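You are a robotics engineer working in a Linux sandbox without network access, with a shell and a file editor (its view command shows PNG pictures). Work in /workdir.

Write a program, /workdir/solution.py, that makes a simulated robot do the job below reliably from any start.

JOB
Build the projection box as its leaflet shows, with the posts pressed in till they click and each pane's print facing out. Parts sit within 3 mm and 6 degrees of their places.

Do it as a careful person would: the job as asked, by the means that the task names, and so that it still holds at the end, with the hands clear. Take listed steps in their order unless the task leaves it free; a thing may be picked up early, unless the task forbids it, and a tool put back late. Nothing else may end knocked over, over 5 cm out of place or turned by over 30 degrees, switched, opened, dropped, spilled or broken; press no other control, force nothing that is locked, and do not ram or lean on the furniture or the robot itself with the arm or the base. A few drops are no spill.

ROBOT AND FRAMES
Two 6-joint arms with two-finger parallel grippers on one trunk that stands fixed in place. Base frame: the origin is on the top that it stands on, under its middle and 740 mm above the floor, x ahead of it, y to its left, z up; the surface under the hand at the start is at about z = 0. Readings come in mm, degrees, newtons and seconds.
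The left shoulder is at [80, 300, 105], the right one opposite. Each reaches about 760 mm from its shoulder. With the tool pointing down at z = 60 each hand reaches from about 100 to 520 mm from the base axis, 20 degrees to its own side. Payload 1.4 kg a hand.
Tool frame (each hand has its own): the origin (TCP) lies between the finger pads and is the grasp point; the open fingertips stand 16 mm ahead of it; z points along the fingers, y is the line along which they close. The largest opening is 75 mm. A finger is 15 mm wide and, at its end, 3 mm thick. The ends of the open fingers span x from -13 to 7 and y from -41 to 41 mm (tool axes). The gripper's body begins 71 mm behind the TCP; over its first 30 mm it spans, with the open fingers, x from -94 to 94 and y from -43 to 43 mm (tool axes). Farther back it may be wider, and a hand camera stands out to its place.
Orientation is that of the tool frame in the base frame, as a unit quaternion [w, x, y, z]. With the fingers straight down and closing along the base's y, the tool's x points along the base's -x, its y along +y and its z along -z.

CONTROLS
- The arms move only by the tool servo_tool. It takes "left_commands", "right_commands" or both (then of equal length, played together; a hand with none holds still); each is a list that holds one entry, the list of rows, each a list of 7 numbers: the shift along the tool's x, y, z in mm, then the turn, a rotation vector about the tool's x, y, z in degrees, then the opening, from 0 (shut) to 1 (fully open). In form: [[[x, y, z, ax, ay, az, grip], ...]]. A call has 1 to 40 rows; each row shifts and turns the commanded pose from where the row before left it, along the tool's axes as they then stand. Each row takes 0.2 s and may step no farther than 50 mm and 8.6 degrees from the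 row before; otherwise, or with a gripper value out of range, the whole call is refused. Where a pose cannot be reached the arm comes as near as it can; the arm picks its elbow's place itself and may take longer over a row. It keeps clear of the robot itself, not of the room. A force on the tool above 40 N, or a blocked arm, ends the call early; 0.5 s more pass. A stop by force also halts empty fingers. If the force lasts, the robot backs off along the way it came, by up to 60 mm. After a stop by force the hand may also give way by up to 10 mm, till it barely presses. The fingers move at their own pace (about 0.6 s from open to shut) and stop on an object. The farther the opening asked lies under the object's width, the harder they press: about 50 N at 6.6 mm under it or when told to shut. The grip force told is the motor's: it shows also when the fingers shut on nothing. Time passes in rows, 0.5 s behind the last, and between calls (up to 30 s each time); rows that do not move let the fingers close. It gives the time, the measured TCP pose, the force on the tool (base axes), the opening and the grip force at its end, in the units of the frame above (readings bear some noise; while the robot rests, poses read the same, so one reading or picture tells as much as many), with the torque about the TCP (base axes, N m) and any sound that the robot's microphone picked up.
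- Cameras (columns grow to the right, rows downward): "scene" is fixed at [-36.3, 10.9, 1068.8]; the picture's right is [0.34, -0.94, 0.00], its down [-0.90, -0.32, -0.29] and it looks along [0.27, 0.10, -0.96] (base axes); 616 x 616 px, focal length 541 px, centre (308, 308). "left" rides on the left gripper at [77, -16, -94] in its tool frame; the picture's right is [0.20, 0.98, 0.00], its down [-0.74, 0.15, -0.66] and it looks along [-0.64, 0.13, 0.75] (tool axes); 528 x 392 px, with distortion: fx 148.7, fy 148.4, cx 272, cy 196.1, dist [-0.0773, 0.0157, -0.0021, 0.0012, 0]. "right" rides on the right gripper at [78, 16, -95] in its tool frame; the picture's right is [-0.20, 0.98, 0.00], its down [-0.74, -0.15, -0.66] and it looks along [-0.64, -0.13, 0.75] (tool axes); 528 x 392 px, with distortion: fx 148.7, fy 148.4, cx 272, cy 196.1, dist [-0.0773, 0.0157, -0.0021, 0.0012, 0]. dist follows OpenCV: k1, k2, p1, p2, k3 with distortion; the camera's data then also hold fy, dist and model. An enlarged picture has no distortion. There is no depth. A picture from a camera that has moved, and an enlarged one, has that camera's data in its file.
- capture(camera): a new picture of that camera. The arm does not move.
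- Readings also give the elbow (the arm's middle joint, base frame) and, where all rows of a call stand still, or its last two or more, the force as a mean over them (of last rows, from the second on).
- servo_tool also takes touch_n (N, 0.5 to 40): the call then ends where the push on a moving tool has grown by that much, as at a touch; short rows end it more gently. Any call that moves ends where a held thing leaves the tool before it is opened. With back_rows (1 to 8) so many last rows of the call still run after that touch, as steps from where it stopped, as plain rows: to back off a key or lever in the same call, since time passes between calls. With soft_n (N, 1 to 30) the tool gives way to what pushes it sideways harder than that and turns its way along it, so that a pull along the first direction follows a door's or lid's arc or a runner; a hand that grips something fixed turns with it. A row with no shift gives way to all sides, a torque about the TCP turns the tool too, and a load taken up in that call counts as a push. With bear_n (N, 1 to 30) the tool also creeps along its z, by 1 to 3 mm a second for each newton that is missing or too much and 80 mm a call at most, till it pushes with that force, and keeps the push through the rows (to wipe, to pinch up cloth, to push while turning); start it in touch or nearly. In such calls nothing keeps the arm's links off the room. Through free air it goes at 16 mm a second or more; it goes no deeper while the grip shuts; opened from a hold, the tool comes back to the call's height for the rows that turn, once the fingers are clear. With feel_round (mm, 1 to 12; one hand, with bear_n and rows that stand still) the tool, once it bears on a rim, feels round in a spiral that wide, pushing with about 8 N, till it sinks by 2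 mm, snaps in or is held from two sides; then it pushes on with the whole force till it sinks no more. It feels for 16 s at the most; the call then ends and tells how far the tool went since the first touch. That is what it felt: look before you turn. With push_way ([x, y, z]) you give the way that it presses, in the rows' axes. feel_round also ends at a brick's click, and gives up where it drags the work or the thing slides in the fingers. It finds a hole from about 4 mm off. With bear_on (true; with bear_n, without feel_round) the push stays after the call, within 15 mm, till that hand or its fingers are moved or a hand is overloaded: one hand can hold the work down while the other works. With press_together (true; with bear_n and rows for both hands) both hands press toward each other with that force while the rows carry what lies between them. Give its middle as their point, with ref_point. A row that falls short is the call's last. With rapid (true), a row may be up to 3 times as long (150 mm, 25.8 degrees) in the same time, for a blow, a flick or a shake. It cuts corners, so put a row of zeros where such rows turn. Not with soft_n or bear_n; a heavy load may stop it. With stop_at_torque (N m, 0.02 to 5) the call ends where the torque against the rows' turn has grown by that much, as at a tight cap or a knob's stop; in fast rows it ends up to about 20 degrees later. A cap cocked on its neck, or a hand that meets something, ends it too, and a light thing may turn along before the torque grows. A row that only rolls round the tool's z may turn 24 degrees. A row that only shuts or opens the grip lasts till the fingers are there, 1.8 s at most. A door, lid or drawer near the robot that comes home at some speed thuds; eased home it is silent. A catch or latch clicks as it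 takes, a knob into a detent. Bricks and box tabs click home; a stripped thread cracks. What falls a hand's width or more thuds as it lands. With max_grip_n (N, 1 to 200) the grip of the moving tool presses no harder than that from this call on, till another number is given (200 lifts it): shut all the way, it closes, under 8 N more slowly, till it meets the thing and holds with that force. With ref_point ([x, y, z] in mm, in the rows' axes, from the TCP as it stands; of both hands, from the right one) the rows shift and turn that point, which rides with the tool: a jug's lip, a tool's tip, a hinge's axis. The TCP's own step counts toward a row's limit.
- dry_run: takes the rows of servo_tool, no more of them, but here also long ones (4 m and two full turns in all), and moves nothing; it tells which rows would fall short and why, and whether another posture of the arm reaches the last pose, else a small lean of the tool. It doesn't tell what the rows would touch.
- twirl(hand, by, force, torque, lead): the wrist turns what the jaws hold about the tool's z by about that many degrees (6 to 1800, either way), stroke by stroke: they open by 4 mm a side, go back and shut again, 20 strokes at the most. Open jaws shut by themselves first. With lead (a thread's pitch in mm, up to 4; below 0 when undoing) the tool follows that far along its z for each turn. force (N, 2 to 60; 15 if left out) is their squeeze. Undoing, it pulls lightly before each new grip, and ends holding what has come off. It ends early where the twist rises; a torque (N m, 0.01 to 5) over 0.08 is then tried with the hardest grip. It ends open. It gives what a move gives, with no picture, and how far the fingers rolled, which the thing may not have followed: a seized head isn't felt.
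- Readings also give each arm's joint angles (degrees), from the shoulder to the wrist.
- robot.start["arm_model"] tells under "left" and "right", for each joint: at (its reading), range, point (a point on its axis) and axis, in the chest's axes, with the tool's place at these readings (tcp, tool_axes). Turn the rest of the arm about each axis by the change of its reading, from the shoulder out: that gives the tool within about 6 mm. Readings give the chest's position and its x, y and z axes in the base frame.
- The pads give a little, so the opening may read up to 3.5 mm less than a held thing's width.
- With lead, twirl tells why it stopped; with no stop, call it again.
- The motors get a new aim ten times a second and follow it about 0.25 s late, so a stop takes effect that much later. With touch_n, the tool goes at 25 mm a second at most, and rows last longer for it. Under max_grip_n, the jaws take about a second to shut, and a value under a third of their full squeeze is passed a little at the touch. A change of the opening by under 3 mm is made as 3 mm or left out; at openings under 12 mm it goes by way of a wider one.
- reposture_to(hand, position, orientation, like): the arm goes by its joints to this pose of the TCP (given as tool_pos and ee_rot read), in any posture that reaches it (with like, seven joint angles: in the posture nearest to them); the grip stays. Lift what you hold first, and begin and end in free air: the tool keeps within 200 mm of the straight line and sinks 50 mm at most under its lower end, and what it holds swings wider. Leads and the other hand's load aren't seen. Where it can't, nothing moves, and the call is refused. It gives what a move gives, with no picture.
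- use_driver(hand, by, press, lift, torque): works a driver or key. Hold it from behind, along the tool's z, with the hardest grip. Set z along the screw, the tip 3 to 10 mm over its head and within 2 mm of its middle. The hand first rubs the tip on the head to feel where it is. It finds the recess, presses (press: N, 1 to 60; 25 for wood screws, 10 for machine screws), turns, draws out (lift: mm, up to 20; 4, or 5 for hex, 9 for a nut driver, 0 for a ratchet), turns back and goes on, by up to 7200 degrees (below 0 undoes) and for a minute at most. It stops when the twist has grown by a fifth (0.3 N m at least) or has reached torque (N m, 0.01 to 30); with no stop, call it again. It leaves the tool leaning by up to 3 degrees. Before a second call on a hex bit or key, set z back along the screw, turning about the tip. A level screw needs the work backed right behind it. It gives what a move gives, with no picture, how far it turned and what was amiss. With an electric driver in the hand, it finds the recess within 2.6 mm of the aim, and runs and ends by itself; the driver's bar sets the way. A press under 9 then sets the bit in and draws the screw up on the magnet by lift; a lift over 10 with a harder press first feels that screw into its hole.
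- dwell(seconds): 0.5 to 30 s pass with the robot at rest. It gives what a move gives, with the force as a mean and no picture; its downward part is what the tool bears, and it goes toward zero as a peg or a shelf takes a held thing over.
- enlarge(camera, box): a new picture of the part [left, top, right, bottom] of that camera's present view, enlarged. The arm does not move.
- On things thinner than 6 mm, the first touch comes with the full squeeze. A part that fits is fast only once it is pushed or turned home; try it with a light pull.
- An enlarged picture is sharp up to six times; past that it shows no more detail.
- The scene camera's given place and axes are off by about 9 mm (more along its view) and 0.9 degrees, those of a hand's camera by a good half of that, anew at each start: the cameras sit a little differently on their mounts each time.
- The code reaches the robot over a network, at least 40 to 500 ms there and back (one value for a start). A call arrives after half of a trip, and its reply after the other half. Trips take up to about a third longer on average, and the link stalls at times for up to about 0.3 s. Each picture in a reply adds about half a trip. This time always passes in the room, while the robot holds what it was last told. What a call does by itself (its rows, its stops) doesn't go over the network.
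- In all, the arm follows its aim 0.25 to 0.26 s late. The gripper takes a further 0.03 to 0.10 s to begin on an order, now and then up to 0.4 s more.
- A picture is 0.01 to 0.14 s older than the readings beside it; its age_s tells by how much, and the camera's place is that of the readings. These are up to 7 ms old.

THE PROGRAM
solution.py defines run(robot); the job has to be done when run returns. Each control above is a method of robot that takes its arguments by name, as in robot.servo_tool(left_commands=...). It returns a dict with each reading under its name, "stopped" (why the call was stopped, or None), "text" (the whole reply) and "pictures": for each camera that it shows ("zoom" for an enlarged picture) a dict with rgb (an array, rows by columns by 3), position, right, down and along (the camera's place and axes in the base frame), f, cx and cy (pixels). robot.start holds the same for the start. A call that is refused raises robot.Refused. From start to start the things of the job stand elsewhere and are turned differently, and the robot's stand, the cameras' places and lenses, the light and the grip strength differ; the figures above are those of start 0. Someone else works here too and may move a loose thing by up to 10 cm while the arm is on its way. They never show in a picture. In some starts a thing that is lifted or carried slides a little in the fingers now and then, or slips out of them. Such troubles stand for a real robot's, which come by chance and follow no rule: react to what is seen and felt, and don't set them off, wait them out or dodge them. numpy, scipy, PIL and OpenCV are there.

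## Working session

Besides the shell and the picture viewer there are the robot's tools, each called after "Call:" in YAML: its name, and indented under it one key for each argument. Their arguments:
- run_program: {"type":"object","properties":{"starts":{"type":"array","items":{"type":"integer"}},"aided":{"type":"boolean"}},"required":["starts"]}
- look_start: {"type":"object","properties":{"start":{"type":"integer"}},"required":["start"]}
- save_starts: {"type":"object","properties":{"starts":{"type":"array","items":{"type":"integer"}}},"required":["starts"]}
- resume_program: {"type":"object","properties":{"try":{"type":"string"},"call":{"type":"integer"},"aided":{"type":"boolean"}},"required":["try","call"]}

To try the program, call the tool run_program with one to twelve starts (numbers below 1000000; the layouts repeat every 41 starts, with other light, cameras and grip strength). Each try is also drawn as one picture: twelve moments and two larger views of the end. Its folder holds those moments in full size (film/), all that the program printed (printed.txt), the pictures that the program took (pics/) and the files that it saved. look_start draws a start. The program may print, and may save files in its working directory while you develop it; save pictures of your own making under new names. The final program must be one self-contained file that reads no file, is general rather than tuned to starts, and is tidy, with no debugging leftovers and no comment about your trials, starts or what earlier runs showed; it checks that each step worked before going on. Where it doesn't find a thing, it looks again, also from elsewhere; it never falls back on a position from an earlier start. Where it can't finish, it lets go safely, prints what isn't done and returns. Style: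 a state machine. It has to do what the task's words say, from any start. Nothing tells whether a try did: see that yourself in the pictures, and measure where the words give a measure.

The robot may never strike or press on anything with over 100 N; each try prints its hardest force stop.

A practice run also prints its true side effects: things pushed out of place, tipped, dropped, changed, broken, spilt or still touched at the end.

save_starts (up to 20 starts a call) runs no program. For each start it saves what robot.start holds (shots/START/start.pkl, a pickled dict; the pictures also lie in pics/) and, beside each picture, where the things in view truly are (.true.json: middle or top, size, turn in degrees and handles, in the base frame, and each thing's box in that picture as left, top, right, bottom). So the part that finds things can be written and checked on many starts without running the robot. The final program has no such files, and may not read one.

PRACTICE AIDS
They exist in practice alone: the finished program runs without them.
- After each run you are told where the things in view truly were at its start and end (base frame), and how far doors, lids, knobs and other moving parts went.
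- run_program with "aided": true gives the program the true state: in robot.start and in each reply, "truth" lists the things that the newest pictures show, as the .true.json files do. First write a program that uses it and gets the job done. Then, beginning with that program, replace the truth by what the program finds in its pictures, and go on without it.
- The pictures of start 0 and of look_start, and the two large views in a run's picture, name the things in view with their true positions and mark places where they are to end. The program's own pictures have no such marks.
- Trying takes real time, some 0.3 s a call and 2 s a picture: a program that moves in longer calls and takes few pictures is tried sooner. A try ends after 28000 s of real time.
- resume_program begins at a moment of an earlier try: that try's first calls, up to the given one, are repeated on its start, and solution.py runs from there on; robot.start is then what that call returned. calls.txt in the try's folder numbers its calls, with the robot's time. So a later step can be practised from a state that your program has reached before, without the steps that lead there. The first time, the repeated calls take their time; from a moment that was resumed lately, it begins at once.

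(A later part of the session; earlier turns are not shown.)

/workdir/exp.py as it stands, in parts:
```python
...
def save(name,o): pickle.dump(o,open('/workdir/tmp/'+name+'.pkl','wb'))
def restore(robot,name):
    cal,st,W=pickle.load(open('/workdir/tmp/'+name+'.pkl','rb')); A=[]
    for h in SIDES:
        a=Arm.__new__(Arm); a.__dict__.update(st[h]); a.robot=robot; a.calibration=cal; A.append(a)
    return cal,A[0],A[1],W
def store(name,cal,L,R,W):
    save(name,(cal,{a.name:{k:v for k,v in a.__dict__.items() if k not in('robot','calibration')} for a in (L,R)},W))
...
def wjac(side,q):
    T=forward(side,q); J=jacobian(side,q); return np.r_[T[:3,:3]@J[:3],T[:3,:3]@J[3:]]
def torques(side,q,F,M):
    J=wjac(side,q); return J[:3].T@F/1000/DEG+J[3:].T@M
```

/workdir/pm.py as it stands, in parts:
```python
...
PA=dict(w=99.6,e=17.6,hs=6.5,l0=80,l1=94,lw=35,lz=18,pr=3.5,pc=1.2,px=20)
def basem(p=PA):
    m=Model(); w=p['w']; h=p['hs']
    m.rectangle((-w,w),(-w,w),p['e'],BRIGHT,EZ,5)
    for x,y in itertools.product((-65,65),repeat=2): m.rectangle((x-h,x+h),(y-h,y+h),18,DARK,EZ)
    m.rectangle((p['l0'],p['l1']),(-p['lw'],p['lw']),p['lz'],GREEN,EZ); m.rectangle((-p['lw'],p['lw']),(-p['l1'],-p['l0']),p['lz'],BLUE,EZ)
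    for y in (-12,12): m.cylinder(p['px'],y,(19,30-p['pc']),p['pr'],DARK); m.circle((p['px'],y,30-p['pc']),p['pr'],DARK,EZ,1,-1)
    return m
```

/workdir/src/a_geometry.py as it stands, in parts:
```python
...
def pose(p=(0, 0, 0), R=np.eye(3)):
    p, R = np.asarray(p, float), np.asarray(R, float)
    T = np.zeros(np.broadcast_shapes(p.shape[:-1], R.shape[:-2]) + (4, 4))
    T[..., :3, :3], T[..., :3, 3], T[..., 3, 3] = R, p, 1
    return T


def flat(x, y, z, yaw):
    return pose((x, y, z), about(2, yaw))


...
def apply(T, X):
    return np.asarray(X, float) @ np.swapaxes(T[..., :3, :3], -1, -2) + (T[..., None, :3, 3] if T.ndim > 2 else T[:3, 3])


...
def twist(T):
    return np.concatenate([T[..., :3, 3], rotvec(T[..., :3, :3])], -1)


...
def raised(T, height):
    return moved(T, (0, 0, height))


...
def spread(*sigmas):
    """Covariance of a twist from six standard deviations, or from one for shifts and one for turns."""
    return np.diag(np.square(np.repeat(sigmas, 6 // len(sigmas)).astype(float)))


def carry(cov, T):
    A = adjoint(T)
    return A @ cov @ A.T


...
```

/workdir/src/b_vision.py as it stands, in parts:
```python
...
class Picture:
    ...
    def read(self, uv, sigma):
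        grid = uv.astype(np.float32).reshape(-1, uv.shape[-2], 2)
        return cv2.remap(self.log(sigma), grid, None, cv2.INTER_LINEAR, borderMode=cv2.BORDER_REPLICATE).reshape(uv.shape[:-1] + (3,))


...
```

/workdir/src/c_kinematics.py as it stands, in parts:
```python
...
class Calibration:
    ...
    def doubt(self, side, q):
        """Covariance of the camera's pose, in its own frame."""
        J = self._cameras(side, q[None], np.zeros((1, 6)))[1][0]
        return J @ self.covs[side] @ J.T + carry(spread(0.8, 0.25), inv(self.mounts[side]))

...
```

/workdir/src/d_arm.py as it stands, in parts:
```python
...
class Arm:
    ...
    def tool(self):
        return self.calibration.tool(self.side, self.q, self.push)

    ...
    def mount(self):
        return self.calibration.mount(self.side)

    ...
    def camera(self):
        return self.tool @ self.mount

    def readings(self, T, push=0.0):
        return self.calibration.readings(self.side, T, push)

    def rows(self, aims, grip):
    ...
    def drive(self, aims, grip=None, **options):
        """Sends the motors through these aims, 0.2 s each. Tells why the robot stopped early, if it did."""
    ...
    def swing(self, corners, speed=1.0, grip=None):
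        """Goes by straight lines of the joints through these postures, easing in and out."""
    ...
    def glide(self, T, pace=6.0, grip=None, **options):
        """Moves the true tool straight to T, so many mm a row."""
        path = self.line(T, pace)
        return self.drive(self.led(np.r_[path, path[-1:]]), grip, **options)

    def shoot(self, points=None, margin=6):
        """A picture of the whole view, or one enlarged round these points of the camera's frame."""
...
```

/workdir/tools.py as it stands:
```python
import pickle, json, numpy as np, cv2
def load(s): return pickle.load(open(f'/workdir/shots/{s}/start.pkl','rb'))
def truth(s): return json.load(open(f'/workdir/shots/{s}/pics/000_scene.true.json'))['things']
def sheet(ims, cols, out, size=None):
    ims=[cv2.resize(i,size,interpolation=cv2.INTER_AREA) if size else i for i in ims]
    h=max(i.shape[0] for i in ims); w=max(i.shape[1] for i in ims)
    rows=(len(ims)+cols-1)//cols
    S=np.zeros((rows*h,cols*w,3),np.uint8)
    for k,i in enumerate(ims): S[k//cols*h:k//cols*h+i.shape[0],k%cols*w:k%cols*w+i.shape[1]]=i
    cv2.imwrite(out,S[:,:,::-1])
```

```bash
cd /workdir; cat src/d_arm.py dev.py exp.py pm.py dims.py
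```

```text
# ----------------------------------------------------------------------------- driving an arm

FRICTION_LAG = np.array([0.37, 0.85, 0.92, 0.90, 0.70, 0.60])
OPENING = 75.0


def camera_pose(data):
    u, _, v = np.linalg.svd(np.array([data["right"], data["down"], data["along"]], float).T)
    return pose(data["position"], u @ v)


def read_pose(reply, name):
    w, x, y, z = reply[name + "_ee_rot"]
    return pose(reply[name + "_tool_pos"], Rotation.from_quat([x, y, z, w]).as_matrix())


class Arm:
    """One arm, driven joint by joint. q is what its motors read, aim what they were last told."""

    def __init__(self, robot, name, calibration):
        self.robot, self.name, self.side, self.calibration = robot, name, SIDES[name], calibration
        self.lens = robot.start["pictures"][name]
        self.grip = 1.0
        self.read(robot.start)
        self.aim = self.q.copy()

    def read(self, reply):
        """Takes the readings; the tool's pose refines the joint angles, which are rounded."""
        self.reply = reply
        q = np.array(reply[self.name + "_joint angles"], float)[[0, 1, 3, 4, 5, 6]]
        weight = np.repeat([20.0, 25.0], 3)
        A = np.r_[jacobian(self.side, q) * weight[:, None], np.eye(6) * 30]
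        b = np.r_[twist(inv(forward(self.side, q)) @ read_pose(reply, self.name)) * weight, np.zeros(6)]
        self.q = q + np.linalg.lstsq(A, b, rcond=None)[0]
        self.width = reply[self.name + "_width"]
        self.force = np.array(reply.get(self.name + "_mean force", reply[self.name + "_ft_force"]), float)

    @property
    def push(self):
        return np.tanh((self.aim - self.q) / 0.2)

    @property
    def tool(self):
        return self.calibration.tool(self.side, self.q, self.push)

    @property
    def mount(self):
        return self.calibration.mount(self.side)

    @property
    def camera(self):
        return self.tool @ self.mount

    def readings(self, T, push=0.0):
        return self.calibration.readings(self.side, T, push)

    def rows(self, aims, grip):
        rows, here = [], forward(self.side, self.aim)
        for goal in forward(self.side, np.array(aims)):
            d = offset(here, goal)
            for there in between(here, goal, int(max(norm(d[:3]) / 48, norm(d[3:]) / 8.3)) + 1):
                rows.append([float(v) for v in twist(inv(here) @ there)] + [float(grip)])
                here = there
        return rows

    def drive(self, aims, grip=None, **options):
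        """Sends the motors through these aims, 0.2 s each. Tells why the robot stopped early, if it did."""
        self.grip = self.grip if grip is None else grip
        aims = np.clip(aims, LIMITS[:, 0] + 0.2, LIMITS[:, 1] - 0.2)
        rows = self.rows(aims, self.grip)
        for k in range(0, len(rows), 40):
            self.read(self.robot.servo_tool(**{self.name + "_commands": [rows[k:k + 40]]}, **options))
            if self.reply["stopped"]:
                self.aim = self.q.copy()
                return self.reply["stopped"]
        self.aim = aims[-1]
        return None

    def led(self, path, moves=0.15):
        """Aims that lead each joint along a path by its friction's lag."""
        aims, lead, last = [], self.aim - self.q, self.q
        for q in path:
            going = abs(q - last) > moves
            lead = np.where(going, np.sign(q - last) * FRICTION_LAG, lead)
            last = np.where(going, q, last)
            aims.append(q + lead)
        return aims

    def swing(self, corners, speed=1.0, grip=None):
        """Goes by straight lines of the joints through these postures, easing in and out."""
        corners = np.r_[self.q[None], np.reshape(corners, (-1, 6))]
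        tools = forward(self.side, corners)
        costs = [max(abs(b - a).max() / 6, norm(B[:3, 3] - A[:3, 3]) / 35, 1e-3) / speed
                 for a, b, A, B in zip(corners, corners[1:], tools, tools[1:])]
        marks = np.r_[0, np.cumsum(costs)]
        t = np.linspace(0, 1, int(marks[-1] * 1.25) + 4)[1:]
        t = 0.4 * t + 0.3 * (1 - np.cos(np.pi * t))
        path = np.column_stack([np.interp(t * marks[-1], marks, c) for c in corners.T])
        return self.drive(self.led(np.r_[path, path[-1:]]), grip)

    def line(self, T, pace):
        here = self.tool
        d = offset(here, T)
        return self.readings(between(here, T, int(max(norm(d[:3]) / pace, norm(d[3:]) / (0.4 * pace))) + 1))

    def glide(self, T, pace=6.0, grip=None, **options):
        """Moves the true tool straight to T, so many mm a row."""
        path = self.line(T, pace)
        return self.drive(self.led(np.r_[path, path[-1:]]), grip, **options)

    def shoot(self, points=None, margin=6):
        """A picture of the whole view, or one enlarged round these points of the camera's frame."""
        if points is None:
            return Picture(self.robot.capture(camera=self.name)["pictures"][self.name])
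        lens = self.lens
        points = points[points[:, 2] > 0.35 * norm(points)]
        size = np.array(lens["rgb"].shape[1::-1])
        if not len(points):
            return self.shoot()
        K = np.array([[lens["f"], 0, lens["cx"]], [0, lens.get("fy", lens["f"]), lens["cy"]], [0, 0, 1]], float)
        uv = cv2.projectPoints(points, np.zeros(3), np.zeros(3), K, np.array(lens.get("dist", np.zeros(5)), float))[0][:, 0]
        lo, hi = np.clip(uv.min(0) - margin, 0, size), np.clip(uv.max(0) + margin, 0, size)
        half = size * np.clip(((hi - lo) / size).max(), 1 / 6, 1) / 2
        middle = np.clip((lo + hi) / 2, half, size - half)
        box = [int(round(v)) for v in np.r_[middle - half, middle + half]]
        return Picture(self.robot.enlarge(camera=self.name, box=box)["pictures"]["zoom"])
import glob, pickle, json, time, sys, os
for _f in sorted(glob.glob('/workdir/src/*.py')): exec(compile(open(_f).read(),_f,'exec'))
from tools import sheet, load, truth
np.set_printoptions(precision=2,suppress=True,linewidth=170)
def campose(p):
    u,_,v=np.linalg.svd(np.array([p['right'],p['down'],p['along']],float).T); return pose(p['position'],u@v)
def overlay(pic,items,scale=2,blockers=None):
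    im=cv2.resize(pic.rgb,None,fx=scale,fy=scale,interpolation=cv2.INTER_CUBIC)
    for model,X in items:
        e=Edges(model.visible(inv(X)[:3,3],blockers and blockers.at(inv(X))),pic,X,4.0)
        if not len(e.P): continue
        pl,st=e.peaks(2.5); ok=((abs(pl)<1.3)&(st>.3)).any(1)
        for u,o in zip(e.uv,ok):
            cv2.circle(im,tuple(int(v*16) for v in (u+.5)*scale-.5),int(9*scale),(0,255,0) if o else (255,0,255),-1,cv2.LINE_AA,4)
    return im
from dev import *
BASE=Model(); H=18
BASE.rectangle((-100,100),(-100,100),H,BRIGHT,EZ,5)
for x,y in itertools.product((-65,65),repeat=2): BASE.rectangle((x-6.25,x+6.25),(y-6.25,y+6.25),H,DARK,EZ)
BASE.rectangle((80,94),(-35,35),H,GREEN,EZ); BASE.rectangle((-35,35),(-94,-80),H,BLUE,EZ)
PARK=np.array([-10,-30,100,60,90,0.])
def find(r,name): return [t for t in r['truth'] if t['name']==name]
def setup(robot,n=6):
    st=robot.start
    cal=Calibration({s:inv(read_pose(st,h))@camera_pose(st['pictures'][h]) for h,s in SIDES.items()})
    A={h:Arm(robot,h,cal) for h in SIDES}
    b=find(st,'projection base')[0]; B0=flat(*b['centre'][:2],0,b['yaw']); cal.new_place(B0); X=B0[:3,3]+18*EZ
    for a in A.values():
        a.glide(moved(a.tool,(0,0,80),(0,-30,0)),20); a.swing(PARK)
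    rng=np.random.default_rng(1)
    for h,a in A.items():
        k=0
        while k<n:
            q=np.array([rng.uniform(-20,85),rng.uniform(-45,45),rng.uniform(50,140),rng.uniform(-10,83),rng.uniform(45,135),rng.uniform(-110,110)*(k>0)])
            T,L=chain(a.side,q); C=T@a.mount; Xc=apply(inv(C),X)
            if T[2,3]<175 or C[2,3]<200 or L[3,2]<230 or max(T[0,3],C[0,3],L[3,0])>450 or T[0,3]<170 or C[0,3]<150: continue
            if not(Xc[2]>100 and abs(Xc[0]/Xc[2])<.9 and -1<Xc[1]/Xc[2]<-.15): continue
            d=C[:3,3]-X
            if norm(d)>380 or d[2]<.6*norm(d): continue
            P=forward(a.side,a.q+(q-a.q)*np.linspace(0,1,8)[:,None])
            if min(P[:,2,3].min(),(P@a.mount)[:,2,3].min()-25)<160: continue
            a.swing(q); X0=inv(a.camera)@cal.base()
            p=a.shoot(apply(X0,BASE.rows[::20,:3]),25 if k==0 else 10)
            f=fit(BASE,[p],[X0],carry(cal.doubt(a.side,a.q),inv(X0))+spread(3,3,.1,.1,.1,1.5),tries=3000)
            print(h,k,f.share,twist(inv(X0)@f.X))
            if f.share>.7: cal.learn(a.side,a.q,a.push,f); k+=1
        a.swing(PARK)
    return cal,A['left'],A['right'],cal.base()@inv(B0)
def save(name,o): pickle.dump(o,open('/workdir/tmp/'+name+'.pkl','wb'))
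def restore(robot,name):
    cal,st,W=pickle.load(open('/workdir/tmp/'+name+'.pkl','rb')); A=[]
    for h in SIDES:
        a=Arm.__new__(Arm); a.__dict__.update(st[h]); a.robot=robot; a.calibration=cal; A.append(a)
    return cal,A[0],A[1],W
def store(name,cal,L,R,W):
    save(name,(cal,{a.name:{k:v for k,v in a.__dict__.items() if k not in('robot','calibration')} for a in (L,R)},W))
def grasp_rot(az,pitch,roll=0): return about(2,az)@about(1,-pitch)@DOWN@about(2,roll)
LOG=[]
_drive=Arm.drive
def _logged(self,aims,grip=None,**o):
    s=_drive(self,aims,grip,**o)
    LOG.append((self.side,self.aim.copy(),self.q.copy(),self.force.copy(),np.array(self.reply[self.name+'_wrist_torque']),s))
    return s
Arm.drive=_logged
def true_pose(r,name,W,near=None):
    c=find(r,name)
    if near is not None: c=sorted(c,key=lambda t:norm(np.array(t['centre'][:2])-near[:2]))
    return W@flat(*c[0]['centre'],c[0]['yaw'])
def view_pose(arm,X,eye,rng=np.random.default_rng(0),low=150):
    """readings that put the camera near eye with X in its free view"""
    n=40000
    q=rng.uniform([-60,-50,20,-80,10,-110],[110,80,170,83,170,110],(n,6))
    def cost(q):
        T,Lk=chain(arm.side,q); C=T@arm.mount; Xc=apply(inv(C),np.array(X)[None])[:,0]; u=Xc[:,:2]/np.maximum(Xc[:,2:],1)
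        tip=T[:,:3,3]
        return norm(C[:,:3,3]-eye)+100*np.maximum(abs(u[:,0])-.7,0)+200*np.maximum(abs(u[:,1]+.6)-.3,0)+300*(Xc[:,2]<20)+3*np.maximum(low-np.minimum(tip[:,2],Lk[:,3,2]-60),0)+3*np.maximum(80-norm(tip-X),0)+20*np.maximum(5-room(q),0)
    for s in (10,5,2,1):
        b=q[np.argsort(cost(q))[:20]]; q=np.r_[b,b[rng.integers(20,size=3000)]+rng.normal(size=(3000,6))*s]
    c=cost(q); return q[c.argmin()]
def zoom(arm,X,r):
    X=np.array(X,float); return arm.shoot(apply(inv(arm.camera),X+r*np.r_[np.eye(3),-np.eye(3)]),0)
def post_model():
    m=Model(); g=1.9; L=100; c=1.4; t=6; tl=12; tc=1.2
    for sx,sy in itertools.product((-1,1),repeat=2):
        lo,hi=np.sort([[sx*g,sy*g,0],[sx*10,sy*10,L-c]],0)
        m.box(lo,hi,DARK,skip=lambda a,b:(min(abs(a[0]),abs(a[1]))<5 and a[2]!=b[2]))
    m.opaque+=Boxes.spanning((-10,-10,0),(10,10,L-c))
    m.box((-t,-t,-tl+tc),(t,t,0),DARK,skip=lambda a,b:a[2]==b[2]==0)
    m.cylinder(0,0,(L,110.5),3,CREASE); m.circle((0,0,112),1.5,CREASE,EZ); m.circle((0,0,110.5),3,CREASE,EZ)
    return m
POST=post_model()
def wjac(side,q):
    T=forward(side,q); J=jacobian(side,q); return np.r_[T[:3,:3]@J[:3],T[:3,:3]@J[3:]]
def torques(side,q,F,M):
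    J=wjac(side,q); return J[:3].T@F/1000/DEG+J[3:].T@M
from dims import *
PB=dict(lo=22,sx=4,hx=-16,hr=6.25,L=36,Wd=24,H=54)
def block(p=PB):
    m=Model(); L,Wd,H,lo,sx=p['L'],p['Wd'],p['H'],p['lo'],p['sx']
    prof=np.array([(-L,0,0),(L,0,0),(L,0,H),(sx,0,H),(sx,0,lo),(-L,0,lo)],float)
    ns=[-EZ,EX,EZ,-EX,EZ,-EX]
    for k in range(6):
        a,b=prof[k],prof[(k+1)%6]
        for s in (-1,1): m.edge(a+s*Wd*EY,b+s*Wd*EY,(ns[k],s*EY),ORANGE)
        m.edge(a-Wd*EY,a+Wd*EY,(ns[k-1],ns[k]),ORANGE if k!=4 else -1)
    m.circle((p['hx'],0,lo),p['hr'],DARK,EZ)
    m.opaque=Boxes.spanning((-L,-Wd,0),(L,Wd,lo),(sx,-Wd,0),(L,Wd,H))
    return m
PO=dict(r=14,h=22,sr=6,c=1,sc=1.2)
def boss(p=PO):
    m=Model(); h=p['h']; sl=40-h
    m.cylinder(0,0,(0,h-p['c']),p['r'],ORANGE); m.circle((0,0,h-p['c']*.5),p['r']-p['c']*.5,ORANGE,EZ,1,CREASE); m.circle((0,0,0),p['r'],ORANGE,-EZ,1,CREASE)
    m.cylinder(0,0,(-sl+p['sc'],0),p['sr'],ORANGE); m.circle((0,0,-sl+p['sc']),p['sr'],ORANGE,-EZ,1,CREASE);  m.circle((0,0,-sl),p['sr']-p['sc'],ORANGE,-EZ,1,CREASE)
    return m
PY=dict(w=79,t=3,hr=3.4,hp=65,hx=28,y0=40,y1=50,H=21)
def top(p=PY):
    m=Model(); w=p['w']; t=p['t']
    m.rectangle((-w,w),(-w,w),t/2,PALE_YELLOW,trim=4)
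    for x,y in itertools.product((-1,1),repeat=2): m.circle((x*p['hp'],y*p['hp'],t/2),p['hr'],PALE_YELLOW,wall=-1)
    m.box((-p['hx'],p['y0'],t),(p['hx'],p['y1'],p['H']),YELLOW)
    m.rectangle((-36,36),(-24,24),t,STROKE); m.line((4,-24,t),(4,24,t),EX,STROKE); m.circle((-16,0,t),14,STROKE)
    return m
PP=dict(w=59.5,h=96,hx=40,z0=82,z1=98,ht=3.5)
def pane(p=PP,kinds=(BLUE,PALE_BLUE)):
    m=Model(); w=p['w']
    m.outline([(-w,0,0),(w,0,0),(w,0,p['h']),(-w,0,p['h'])],kinds[1],trim=1)
    m.box((-p['hx'],-p['ht'],p['z0']),(p['hx'],p['ht'],p['z1']),kinds[0])
    return m
def sight(arm,m,P,cov,blockers=None,tries=3000,margin=12):
    X0=inv(arm.camera)@P; p=arm.shoot(apply(X0,m.rows[::5,:3]),margin); f=fit(m,[p],[X0],cov,blockers,tries=tries); return arm.camera@f.X,f,p
PA=dict(w=99.6,e=17.6,hs=6.5,l0=80,l1=94,lw=35,lz=18,pr=3.5,pc=1.2,px=20)
def basem(p=PA):
    m=Model(); w=p['w']; h=p['hs']
    m.rectangle((-w,w),(-w,w),p['e'],BRIGHT,EZ,5)
    for x,y in itertools.product((-65,65),repeat=2): m.rectangle((x-h,x+h),(y-h,y+h),18,DARK,EZ)
    m.rectangle((p['l0'],p['l1']),(-p['lw'],p['lw']),p['lz'],GREEN,EZ); m.rectangle((-p['lw'],p['lw']),(-p['l1'],-p['l0']),p['lz'],BLUE,EZ)
    for y in (-12,12): m.cylinder(p['px'],y,(19,30-p['pc']),p['pr'],DARK); m.circle((p['px'],y,30-p['pc']),p['pr'],DARK,EZ,1,-1)
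    return m
from exp import *
def matches(model,pic,X,reach):
    e=Edges(model.visible(inv(X)[:3,3]),pic,X,4.0)
    if not len(e.P): return None
    pl,st=e.peaks(reach); w=st*np.exp(-.5*(pl/reach*1.5)**2); k=w.argmax(1); i=np.arange(len(k))
    ok=st[i,k]>.3
    return e,pl[i,k],ok
def dimfit(views,build,par,free,reaches=(6,4,3,2,2),sig=1.0):
    """views [pic,X]; finite differences through nearest model rows"""
    from scipy.spatial import cKDTree
    par=dict(par); p0=dict(par)
    for reach in reaches:
        m=build(par); ms=[build({**par,k:par[k]+.1}) for k in free]
        n=len(free); H=np.zeros((n+6*len(views),)*2); g=np.zeros(len(H)); res=[]
        for v,(pic,X) in enumerate(views):
            r=matches(m,pic,X,reach)
            if r is None: continue
            e,gap,ok=r; J=np.zeros((len(gap),len(H))); J[:,n+6*v:n+6*v+6]=Jp=e.errors(X)[1]
            vis=m.visible(inv(X)[:3,3]); tan=vis[1][cKDTree(vis[0]).query(e.P)[1]]
            for k,mm in enumerate(ms):
                P2,t2=mm.visible(inv(X)[:3,3])[:2]
                d,i=cKDTree(np.c_[P2,t2*3]).query(np.c_[e.P,tan*3]); dP=P2[i]-e.P; dP-=(dP*t2[i]).sum(1)[:,None]*t2[i]
                dP[norm(dP)>.25]=0
                J[:,k]=(Jp[:,:3]*dP).sum(1)/.1
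            w=ok/(1+(gap/max(.5,reach/3))**2); H+=J.T@(J*w[:,None]); g+=J.T@(w*gap); res.append(np.median(abs(gap[ok])))
        H+=np.diag(np.r_[np.full(n,1/sig**2),np.full(6*len(views),.01)]); g[:n]+=np.array([p0[k]-par[k] for k in free])/sig**2
        d=np.linalg.solve(H,g); sd=np.sqrt(np.diag(np.linalg.inv(H)))
        for k,f in enumerate(free): par[f]+=d[k]
        for v in range(len(views)): views[v][1]=views[v][1]@step(d[n+6*v:n+6*v+6])
    print('%.3f'%np.mean(res),{f:'%.2f±%.2f'%(par[f],sd[k]) for k,f in enumerate(free)})
    return par
def bright(pic):
    q=Picture.__new__(Picture); q.__dict__.update(pic.__dict__); return q
def show(views,m,cols=3,scale=1.3,name='tmp/a.png'):
    sheet([np.clip(255*(overlay(p,[(m,X)],scale)/255.)**.75,0,255).astype(np.uint8)[::-1,::-1] for p,X in views],cols,name)
```

View /workdir/start0/pics/000_scene.png

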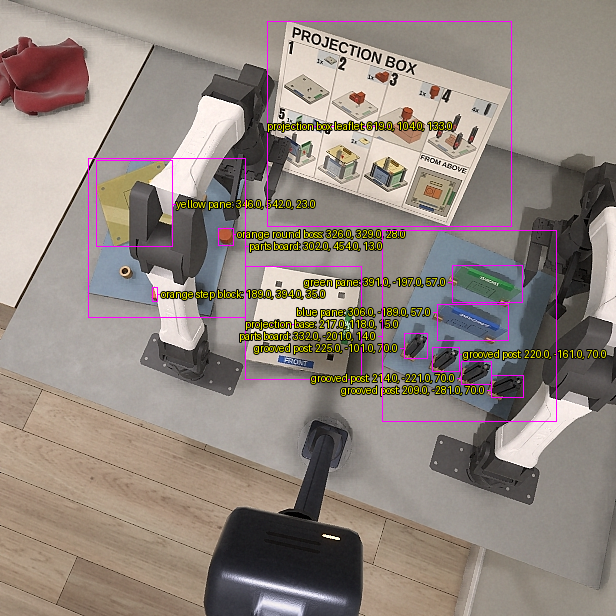

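```bash
cd /workdir; cat tools.py; cat solution.py; ls shots/2 shots/2/pics; cat shots/2/pics/*scene*.true.json | head -c 3500
```

```text
import pickle, json, numpy as np, cv2
def load(s): return pickle.load(open(f'/workdir/shots/{s}/start.pkl','rb'))
def truth(s): return json.load(open(f'/workdir/shots/{s}/pics/000_scene.true.json'))['things']
def sheet(ims, cols, out, size=None):
    ims=[cv2.resize(i,size,interpolation=cv2.INTER_AREA) if size else i for i in ims]
    h=max(i.shape[0] for i in ims); w=max(i.shape[1] for i in ims)
    rows=(len(ims)+cols-1)//cols
    S=np.zeros((rows*h,cols*w,3),np.uint8)
    for k,i in enumerate(ims): S[k//cols*h:k//cols*h+i.shape[0],k%cols*w:k%cols*w+i.shape[1]]=i
    cv2.imwrite(out,S[:,:,::-1])
import sys
sys.path.insert(0,'/workdir')
from pm import *
KP=np.array([80,80,80,10,10,10])*DEG
def run(robot):
    cal,L,R,W=restore(robot,'s2post'); out=[]; BASE=basem(dict(PA,w=99.9,e=17.9,hs=6.35,lz=18.6,pr=3.6,pc=1))
    G=pickle.load(open('/workdir/tmp/G.pkl','rb'))@pose((0,0,-50))
    B=cal.base()
    def rest(A): A.drive([A.q+np.clip(A.aim-A.q,-.3,.3)]*2)
    def inhand(G,s):
        X0=inv(R.mount)@G; p=R.shoot(apply(X0,[(0,0,-14),(10,10,112),(-10,-10,100),(10,-10,0),(-10,10,0)]))
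        f=fit(POST,[p],[X0],carry(spread(*s),pose((0,0,90))),tries=3000); print('hand %.2f'%f.share,twist(inv(X0)@f.X)); return R.mount@f.X
    def base(G):
        X0=inv(R.camera)@B; p=R.shoot(apply(X0,BASE.rows[::20,:3])); blk=POST.opaque.at(inv(R.mount)@G)
        f=fit(BASE,[p],[X0],carry(cal.doubt(R.side,R.q),inv(X0))+spread(1,.3),blk); print('base %.2f'%f.share,twist(inv(X0)@f.X))
        return R.camera@f.X
    hole=flat(-65,65,18,180)
    R.swing(R.readings(raised(B@hole,35)@inv(G))); rest(R)
    G=inhand(G,(3,2)); B=base(G)
    X=apply(B@hole,(0,0,6)); q=view_pose(L,X,X+(90,120,110)); L.swing(q); rest(L)
    def other():
        X0=inv(L.camera)@cal.base(); P0=X0@inv(B)@R.tool@G
        p=L.shoot(apply(X0,BASE.rows[::20,:3])); z=zoom(L,apply(cal.base()@hole,(0,0,15)),30)
        f=fit(BASE,[p,z],[X0],carry(cal.doubt(L.side,L.q),inv(X0))+spread(1,.3),POST.opaque.at(P0)); P0=f.X@inv(B)@R.tool@G
        g=fit(POST,[p,z],[P0],spread(2,1.5)); print('other %.2f %.2f'%(f.share,g.share),twist(inv(f.X@hole)@g.X))
    corr=None
    def stroke(end,learn):
        nonlocal corr
        hs=np.r_[np.linspace(end+22,end,8),end,end]
        path=R.readings(np.array([raised(B@hole,h)@inv(G) for h in hs])); d=path[-1]-path[0]; sg=np.where(abs(d)>.3,np.sign(d),[1,1,1,1,-1,1]); weak=abs(d)<1.5
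        path=path-sg*weak*2*np.clip(1-np.arange(len(path))/4,0,1)[:,None]
        if corr is None: corr=sg*FRICTION_LAG
        up=path[0]+corr-2*sg*FRICTION_LAG
        R.drive(np.r_[[(R.aim+up)/2,up,up],path+corr]); print('err',twist(inv(B@hole)@R.tool@G),R.force,R.aim-R.q)
        if learn: corr=corr+learn*(R.readings(raised(B@hole,end)@inv(G))-R.q)
    for k in range(2):
        stroke(17,.8); rest(R); B=base(G); print('own  ',twist(inv(B@hole)@R.tool@G)); other()
    stroke(6,0); other()
    for F in (3,6,10,15,20,25,30):
        Jw=wjac(R.side,R.q); tip=(R.tool@G)[:3,3]-R.tool[:3,3]; f=np.array([0,0,-F]); tau=torques(R.side,R.q,f,np.cross(tip,f)/1000)
        d=np.linalg.solve(Jw,[0,0,-1,0,0,0]); aim=R.q+tau/KP+np.sign(d)*(abs(d)>.03)*FRICTION_LAG
        R.drive([(aim+R.aim)/2,aim,aim,aim]); print(F,twist(inv(B@hole)@R.tool@G),R.force,R.reply['right_wrist_torque'],[l for l in R.reply['text'].split('\n') if 'sound' in l or 'click' in l],R.reply['stopped'])
    rest(R); R.drive([R.aim]*3); print(twist(inv(B@hole)@R.tool@G)); other(); inhand(G,(2,2))
    R.drive([R.aim]*4,.6); other()
    R.glide(raised(R.tool,50)); other()
shots/2:
pics
start.pkl

shots/2/pics:
000_left.json
000_left.png
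000_left.true.json
000_right.json
000_right.png
000_right.true.json
000_scene.json
000_scene.png
000_scene.true.json
{"time_s": 0.0, "things": [{"name": "projection base", "centre": [281.0, 103.0, 15.0], "size": [200.0, 200.0, 30.0], "yaw": 101.0, "tilt": 0, "foot_top_z": [0.0, 30.0], "box": [242, 225, 389, 369]}, {"name": "orange step block", "centre": [197.0, 561.0, 35.0], "size": [72.0, 48.0, 54.0], "yaw": 108.0, "tilt": 13, "foot_top_z": [0.0, 69.0], "box": [60, 401, 119, 450]}, {"name": "orange round boss", "centre": [203.0, 419.0, 28.0], "size": [28.0, 28.0, 40.0], "yaw": -135.0, "tilt": 0, "foot_top_z": [8.0, 48.0], "box": [156, 384, 174, 402]}, {"name": "blue pane", "centre": [298.0, -206.0, 57.0], "size": [119.0, 7.0, 98.0], "yaw": -101.0, "tilt": 2, "foot_top_z": [8.0, 106.0], "box": [434, 209, 507, 236]}, {"name": "green pane", "centre": [381.0, -223.0, 57.0], "size": [119.0, 7.0, 98.0], "yaw": -101.0, "tilt": 2, "foot_top_z": [8.0, 106.0], "box": [425, 165, 496, 194]}, {"name": "yellow pane", "centre": [425.0, 476.0, 25.0], "size": [158.0, 158.0, 21.0], "yaw": 126.0, "tilt": 5, "foot_top_z": [5.0, 45.0], "box": [43, 239, 158, 350]}, {"name": "grooved post", "centre": [227.0, -110.0, 70.0], "size": [20.0, 20.0, 124.0], "yaw": -101.0, "tilt": 0, "foot_top_z": [8.0, 132.0], "box": [426, 260, 448, 287]}, {"name": "grooved post", "centre": [215.0, -169.0, 70.0], "size": [20.0, 20.0, 124.0], "yaw": -101.0, "tilt": 0, "foot_top_z": [8.0, 132.0], "box": [458, 254, 482, 282]}, {"name": "grooved post", "centre": [203.0, -228.0, 70.0], "size": [20.0, 20.0, 124.0], "yaw": -101.0, "tilt": 0, "foot_top_z": [8.0, 132.0], "box": [489, 249, 516, 277]}, {"name": "grooved post", "centre": [191.0, -287.0, 70.0], "size": [20.0, 20.0, 124.0], "yaw": -101.0, "tilt": 0, "foot_top_z":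 [8.0, 132.0], "box": [520, 244, 549, 272]}, {"name": "parts board", "centre": [322.0, -221.0, 14.0], "size": [260.0, 320.0, 28.0], "yaw": -101.0, "tilt": 0, "foot_top_z": [0.0, 28.0], "box": [383, 133, 551, 310]}, {"name": "parts board", "centre": [356.0, 425.0, 13.0], "size": [260.0, 320.0, 26.0], "yaw": -90.0, "tilt": 0, "foot_top_z": [0.0, 26.0], "box": [47, 235, 211, 421]}, {"name": "projection box leaflet", "centre": [626.0, 110.0, 133.0], "size": [420.0, 193.0, 265.0], "yaw": -90.0, "tilt": 0, "foot_top_z": [0.0, 265.0], "box": [106, 1, 366, 204]}]}
```

```bash
cd /workdir; cat > solution.py <<'EOF'
import sys
sys.path.insert(0,'/workdir')
from pm import *
KP=np.array([80,80,80,10,10,10])*DEG
def run(robot):
    cal,L,R,W=restore(robot,'s2post'); out=[]; BASE=basem(dict(PA,w=99.9,e=17.9,hs=6.35,lz=18.6,pr=3.6,pc=1))
    G=pickle.load(open('/workdir/tmp/G.pkl','rb'))@pose((0,0,-50))
    B=cal.base()
    def rest(A): A.drive([A.q+np.clip(A.aim-A.q,-.3,.3)]*2)
    def inhand(G,s):
        X0=inv(R.mount)@G; p=R.shoot(apply(X0,[(0,0,-14),(10,10,112),(-10,-10,100),(10,-10,0),(-10,10,0)]))
        f=fit(POST,[p],[X0],carry(spread(*s),pose((0,0,90))),tries=3000); print('hand %.2f'%f.share,twist(inv(X0)@f.X)); return R.mount@f.X
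    def base(G):
        X0=inv(R.camera)@B; p=R.shoot(apply(X0,BASE.rows[::20,:3])); blk=POST.opaque.at(inv(R.mount)@G)
        f=fit(BASE,[p],[X0],carry(cal.doubt(R.side,R.q),inv(X0))+spread(1,.3),blk); print('base %.2f'%f.share,twist(inv(X0)@f.X))
        return R.camera@f.X
    hole=flat(-65,65,18,180)
    print('G',twist(inv(G)),R.q,R.width)
    R.swing(R.readings(raised(B@hole,35)@inv(G))); rest(R)
    G=inhand(G,(3,2)); B=base(G)
    corr=None
    def stroke(end,learn):
        nonlocal corr
        hs=np.r_[np.linspace(end+22,end,8),end,end]
        path=R.readings(np.array([raised(B@hole,h)@inv(G) for h in hs])); d=path[-1]-path[0]; sg=np.where(abs(d)>.3,np.sign(d),[1,1,1,1,-1,1]); weak=abs(d)<1.5
        path=path-sg*weak*2*np.clip(1-np.arange(len(path))/4,0,1)[:,None]
        if corr is None: corr=sg*FRICTION_LAG
        up=path[0]+corr-2*sg*FRICTION_LAG
        R.drive(np.r_[[(R.aim+up)/2,up,up],path+corr]); print('err',twist(inv(B@hole)@R.tool@G),R.force,R.aim-R.q)
        if learn: corr=corr+learn*(R.readings(raised(B@hole,end)@inv(G))-R.q)
    for k in range(2):
        stroke(17,.8); rest(R); B=base(G); print('own  ',twist(inv(B@hole)@R.tool@G))
    stroke(6,0); print(R.q)
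    store('s2in',cal,L,R,W); save('G2',(G,B))
    for F in (3,6,10,15,20,25,30):
        Jw=wjac(R.side,R.q); tip=(R.tool@G)[:3,3]-R.tool[:3,3]; f=np.array([0,0,-F]); tau=torques(R.side,R.q,f,np.cross(tip,f)/1000)
        d=np.linalg.solve(Jw,[0,0,-1,0,0,0]); aim=R.q+tau/KP+np.sign(d)*(abs(d)>.03)*FRICTION_LAG
        R.drive([(aim+R.aim)/2,aim,aim,aim]); print(F,twist(inv(B@hole)@R.tool@G),R.force,R.reply['right_wrist_torque'],R.aim-R.q,[l for l in R.reply['text'].split('\n') if 'sound' in l or 'click' in l or 'reach' in l],R.reply['stopped'])
    print(R.reply['text'])
    rest(R); R.drive([R.aim]*3); print(twist(inv(B@hole)@R.tool@G)); inhand(G,(2,2))
    R.drive([R.aim]*4,.6)
    R.glide(raised(R.tool,50)); R.shoot()
EOF
```

```text
(no output)
```

Call:
resume_program:
  try: "014_start2"
  call: 52
  aided: true

```text
start 2: the program ran to its end; ended at 175 s after 24 calls; force stops 0; side effects: none; picture: runs/023_start2/film.png
truly, at the start (base frame, mm): projection base middle [281.0, 103.0, 15.0], turned 101.0 degrees; orange step block middle [197.0, 561.0, 35.0], turned 108.0 degrees; orange round boss middle [203.0, 419.0, 28.0], turned -135.0 degrees; blue pane middle [298.0, -206.0, 57.0], turned -101.0 degrees; green pane middle [381.0, -223.0, 57.0], turned -101.0 degrees; yellow pane middle [425.0, 476.0, 25.0], turned 126.0 degrees; grooved post middle [227.0, -110.0, 70.0], turned -101.0 degrees; grooved post middle [215.0, -169.0, 70.0], turned -101.0 degrees; grooved post middle [203.0, -228.0, 70.0], turned -101.0 degrees; grooved post middle [191.0, -287.0, 70.0], turned -101.0 degrees; parts board middle [322.0, -221.0, 14.0], turned -101.0 degrees; parts board middle [356.0, 425.0, 13.0], turned -90.0 degrees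; projection box leaflet middle [626.0, 110.0, 133.0], turned -90.0 degrees
truly, at the end (base frame, mm): projection base middle [281.0, 103.0, 15.0], turned 101.0 degrees; orange step block middle [197.0, 561.0, 35.0], turned 108.0 degrees; orange round boss middle [203.0, 419.0, 28.0], turned -135.0 degrees; blue pane middle [298.0, -206.0, 57.0], turned -101.0 degrees; green pane middle [381.0, -223.0, 57.0], turned -101.0 degrees; yellow pane middle [425.0, 476.0, 25.0], turned 126.0 degrees; grooved post middle [233.0, 24.0, 80.0], turned -79.0 degrees; grooved post middle [215.0, -169.0, 70.0], turned -101.0 degrees; grooved post middle [203.0, -228.0, 70.0], turned -101.0 degrees; grooved post middle [191.0, -287.0, 70.0], turned -101.0 degrees; parts board middle [356.0, 425.0, 13.0], turned -90.0 degrees; parts board middle [322.0, -221.0, 14.0], turned -101.0 degrees; projection box leaflet middle [626.0, 110.0, 133.0], turned -90.0 degrees
8    0.58   39.32] [ 37.18 -12.81  86.84  53.13  85.5    0.21] 19.3
hand 0.78 [-0.86  1.54  1.22  0.13 -0.72 -1.23]
base 0.99 [ 0.77 -1.62  0.9  -0.11 -0.13  0.01]
err [ 1.61  1.69 16.07 -0.09 -0.2  -0.35] [0.84 0.01 1.26] [ 0.5   0.6   0.98 -0.98 -0.74  0.51]
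base 0.97 [ 1.25  1.02  0.33  0.12 -0.02  0.23]
own   [ 2.69  2.33 14.77  0.06 -0.26 -0.58]
err [-0.13  1.84 17.89  0.01  0.22  0.09] [0.28 0.   1.45] [ 0.62  0.48  1.26 -1.13 -0.4   0.82]
base 0.97 [-0.45 -0.58  0.07  0.02 -0.05 -0.09]
own   [ 0.15  1.55 17.24 -0.    0.13  0.13]
err [ 3.43  1.04 14.37  0.41 -0.21 -0.35] [ 2.08 -0.02 10.35] [ 0.61  1.12  2.28 -2.72 -0.86  0.68]
[ 54.41  12.34  91.98  63.24  71.49 -41.4 ]
3 [ 4.79  2.84 14.37  0.41 -0.22 -0.75] [0.8  1.09 6.74] [-0.11, -0.01, 0.0] [ 0.34  0.66  1.57 -0.52  0.3  -0.05] [] None
6 [ 4.5   2.66 14.19  0.58 -0.37 -0.67] [-0.17  0.32  8.21] [-0.07, 0.04, -0.01] [-0.03  1.43  2.06 -0.08  0.63 -0.16] [] None
10 [ 4.91  3.19 13.68  0.68 -0.52 -0.64] [ 0.22  1.02 12.56] [-0.08, 0.01, 0.02] [-0.03  2.3   2.88  0.39  1.27 -0.13] [] None
15 [ 5.61  3.7  13.35  0.74 -0.72 -0.75] [-0.63 -0.47 16.23] [-0.02, 0.02, 0.01] [-0.01  3.48  3.91  0.94  1.88 -0.31] [] None
20 [ 6.28  3.85 13.03  0.88 -0.93 -0.75] [-0.05 -0.15 21.58] [0.0, 0.01, 0.05] [-0.05  4.77  4.77  1.58  2.41 -0.36] [] None
25 [ 8.57  2.74  8.63  0.49 -1.61 -0.74] [-0.64 -0.37 24.19] [0.05, -0.02, 0.05] [-0.04  5.46  5.54  2.11  2.97 -0.37] [] None
30 [ 9.68  3.44  7.34  0.55 -1.84 -0.87] [-0.99 -1.19 30.16] [0.03, 0.03, 0.04] [ 0.01  6.97  6.54  2.14  3.44 -0.62] [] None
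t: 167.0
left_tool_pos: [307.5, 347.0, 283.8]
left_ee_rot: [0.419, -0.082, 0.903, 0.039]
left_ft_force: [0.9, -1.4, 1.2]
left_mean force: [0.97, -0.52, 1.29]
left_wrist_torque: [-0.03, -0.06, -0.03]
left_width: 75.0
left_finger_force: 0.1
left_joint angles: [-10.9, -30.4, 0.0, 100.5, 60.0, 89.6, -0.4]
left_elbow: [-52.1, 278.1, 333.0]
right_tool_pos: [246.1, -6.1, 111.4]
right_ee_rot: [-0.082, 0.739, -0.65, -0.157]
right_ft_force: [-1.6, -1.4, 30.4]
right_mean force: [-0.99, -1.19, 30.16]
right_wrist_torque: [0.03, 0.03, 0.04]
right_width: 19.3
right_finger_force: 52.7
right_joint angles: [54.2, 13.0, 0.0, 92.4, 63.1, 73.0, -41.5]
right_elbow: [105.9, -235.1, 362.0]
right joints allow a turn about the tool's z of: [170.0, -70.0]
chest position: [-0.2, -0.1, 105.0]
chest axes: [[1.0, 0.0, 0.0002], [0.0, 1.0, 0.0], [-0.0002, 0.0, 1.0]]
[ 4.63  3.74 14.61  0.71 -0.13 -0.82]
hand 0.73 [ 1.24 -0.12  1.47 -0.12 -1.35 -0.11]
```

```bash
cd /workdir; cat runs/023_start2/calls.txt | tail -26 | cut -c1-110; cat > solution.py <<'EOF'
import sys
sys.path.insert(0,'/workdir')
from pm import *
KP=np.array([80,80,80,10,10,10])*DEG
def extra(r): return [l for l in r['text'].split('\n') if not l.startswith(('left_','right_','chest','t:','right joints','left joints'))]
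def run(robot):
    cal,L,R,W=restore(robot,'s2post'); out=[]; BASE=basem(dict(PA,w=99.9,e=17.9,hs=6.35,lz=18.6,pr=3.6,pc=1))
    G=pickle.load(open('/workdir/tmp/G.pkl','rb'))@pose((0,0,-50))
    B=cal.base()
    def rest(A): A.drive([A.q+np.clip(A.aim-A.q,-.3,.3)]*2)
    def inhand(G,s):
        X0=inv(R.mount)@G; p=R.shoot(apply(X0,[(0,0,-14),(10,10,112),(-10,-10,100),(10,-10,0),(-10,10,0)]))
        f=fit(POST,[p],[X0],carry(spread(*s),pose((0,0,90))),tries=3000); print('hand %.2f'%f.share,twist(inv(X0)@f.X)); return R.mount@f.X
    def base(G):
        X0=inv(R.camera)@B; p=R.shoot(apply(X0,BASE.rows[::20,:3])); blk=POST.opaque.at(inv(R.mount)@G)
        f=fit(BASE,[p],[X0],carry(cal.doubt(R.side,R.q),inv(X0))+spread(1,.3),blk)
        return R.camera@f.X
    hole=flat(-65,65,18,180)
    R.swing(R.readings(raised(B@hole,35)@inv(G))); rest(R)
    G=inhand(G,(3,2)); B=base(G)
    for k,(dx,dy) in enumerate([(3,0),(0,3),(-3,0),(0,-3),(0,0)]):
        R.glide(B@hole@pose((dx,dy,17))@inv(G),3); rest(R); B=base(G); print('hover',twist(inv(B@hole)@R.tool@G))
        t0=R.reply['t']
        r=robot.servo_tool(right_commands=[[[0,0,0,0,0,0,0]]*3],bear_n=8,feel_round=6,push_way=[float(v) for v in -R.tool[2,:3]])
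        R.read(r); R.aim=R.q.copy()
        print('  after',twist(inv(B@hole)@R.tool@G),R.force,'%.1f s'%(r['t']-t0),r['stopped'],extra(r))
        R.read(robot.reposture_to(hand='right',position=r['right_tool_pos'],orientation=r['right_ee_rot'])) if 0 else None
        R.glide(raised(R.tool,25),5); print('  lifted',twist(inv(B@hole)@R.tool@G),R.aim-R.q,R.force,R.width)
        R.glide(B@hole@pose((0,0,35))@inv(G),5)
    G=inhand(G,(3,2))
EOF
```

```text
51 132.8 s enlarge
52 138.1 s servo_tool
53 141.2 s servo_tool
54 142.3 s servo_tool
55 142.6 s enlarge
56 143.0 s enlarge
57 146.6 s servo_tool
58 147.7 s servo_tool
59 147.9 s enlarge
60 151.4 s servo_tool
61 152.5 s servo_tool
62 152.7 s enlarge
63 156.3 s servo_tool
64 157.8 s servo_tool
65 159.4 s servo_tool
66 160.9 s servo_tool
67 162.5 s servo_tool
68 164.0 s servo_tool
69 165.5 s servo_tool
70 167.0 s servo_tool
71 168.3 s servo_tool
72 169.6 s servo_tool
73 169.8 s enlarge
74 171.8 s servo_tool
75 174.5 s servo_tool
76 174.7 s capture
```

Call:
resume_program:
  try: "014_start2"
  call: 52
  aided: true

```text
start 2: the program ran to its end; ended at 281 s after 35 calls; force stops 0; side effects: views post0 is still touched; picture: runs/024_start2/film.png
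truly, at the start (base frame, mm): projection base middle [281.0, 103.0, 15.0], turned 101.0 degrees; orange step block middle [197.0, 561.0, 35.0], turned 108.0 degrees; orange round boss middle [203.0, 419.0, 28.0], turned -135.0 degrees; blue pane middle [298.0, -206.0, 57.0], turned -101.0 degrees; green pane middle [381.0, -223.0, 57.0], turned -101.0 degrees; yellow pane middle [425.0, 476.0, 25.0], turned 126.0 degrees; grooved post middle [227.0, -110.0, 70.0], turned -101.0 degrees; grooved post middle [215.0, -169.0, 70.0], turned -101.0 degrees; grooved post middle [203.0, -228.0, 70.0], turned -101.0 degrees; grooved post middle [191.0, -287.0, 70.0], turned -101.0 degrees; parts board middle [322.0, -221.0, 14.0], turned -101.0 degrees; parts board middle [356.0, 425.0, 13.0], turned -90.0 degrees; projection box leaflet middle [626.0, 110.0, 133.0], turned -90.0 degrees
truly, at the end (base frame, mm): projection base middle [281.0, 103.0, 15.0], turned 101.0 degrees; orange step block middle [197.0, 561.0, 35.0], turned 108.0 degrees; orange round boss middle [203.0, 419.0, 28.0], turned -135.0 degrees; blue pane middle [298.0, -206.0, 57.0], turned -101.0 degrees; green pane middle [381.0, -223.0, 57.0], turned -101.0 degrees; yellow pane middle [425.0, 476.0, 25.0], turned 126.0 degrees; grooved post middle [209.0, -9.0, 76.0], turned -78.0 degrees; grooved post middle [215.0, -169.0, 70.0], turned -101.0 degrees; grooved post middle [203.0, -228.0, 70.0], turned -101.0 degrees; grooved post middle [191.0, -287.0, 70.0], turned -101.0 degrees; parts board middle [322.0, -221.0, 14.0], turned -101.0 degrees; parts board middle [356.0, 425.0, 13.0], turned -90.0 degrees; projection box leaflet middle [626.0, 110.0, 133.0], turned -90.0 degrees
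hand 0.74 [-2.21  0.77  3.21 -0.25  0.98 -1.42]
hover [ 6.2   3.23 16.12  0.15 -0.1  -0.42]
  after [ 3.09  7.11 12.76  2.06  6.08  1.14] [-0.59 -0.78  8.99] 18.2 s None ['the right tool went since the first touch: [1.8, -3.6, -0.6]']
  lifted [31.1  -4.57 16.66  0.32  0.05  0.27] [-0.25 -0.4  -3.59 -1.24 -3.61 -0.02] [-2.9 -2.4 -2.4] 19.3
hover [24.   10.6  14.02  2.27 -4.01 -1.42]
  after [25.64 11.73 14.2   3.15 -3.1  -0.8 ] [-1.41  1.17  9.61] 17.4 s None ['the right tool went since the first touch: [0.3, -2.6, 0.0]']
  lifted [ 58.9   -6.27  17.73  -0.09 -10.46  -1.03] [-0.23 -0.44 -3.57 -2.53 -3.12 -0.18] [-2.7 -3.5 -2.6] 19.3
hover [ 46.34 -17.84  -3.65  -2.67  -9.82  -1.75]
  after [ 47.96 -19.34  -3.38  -1.02  -9.81  -1.97] [-0.07  1.74  9.28] 17.3 s None ['the right tool went since the first touch: [-2.9, -2.0, -0.1]']
  lifted [ 70.83 -42.62  11.66  -5.34 -14.4   -2.34] [-0.07 -0.73 -2.66 -2.73 -0.12 -0.79] [-1.5 -4.6 -3.2] 19.3
hover [ 40.53 -36.1    3.68  -5.6   -7.75  -1.11]
  after [ 40.77 -36.4    3.72  -5.33  -6.11  -1.36] [1.19 0.38 9.38] 17.5 s None ['the right tool went since the first touch: [0.0, -2.7, -0.1]']
  lifted [ 61.44 -61.81  17.15  -9.68 -10.58  -1.65] [-0.42 -0.55 -3.31 -2.12 -0.14 -0.88] [-2.3 -4.1 -2.6] 19.3
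hover [ 40.3  -41.3    3.68  -6.87  -7.57  -0.87]
  after [ 41.73 -40.63   3.37  -6.69  -5.84  -1.19] [1.43 0.45 9.37] 17.4 s None ['the right tool went since the first touch: [0.2, -3.0, -0.1]']
  lifted [ 63.1  -66.44  17.95 -11.12 -10.37  -1.51] [-0.37 -0.49 -3.25 -2.35 -0.17 -0.79] [-2.2 -3.8 -2.3] 19.3
hand 0.73 [ 0.51  1.22 -0.1   0.69 -1.12  0.23]
```

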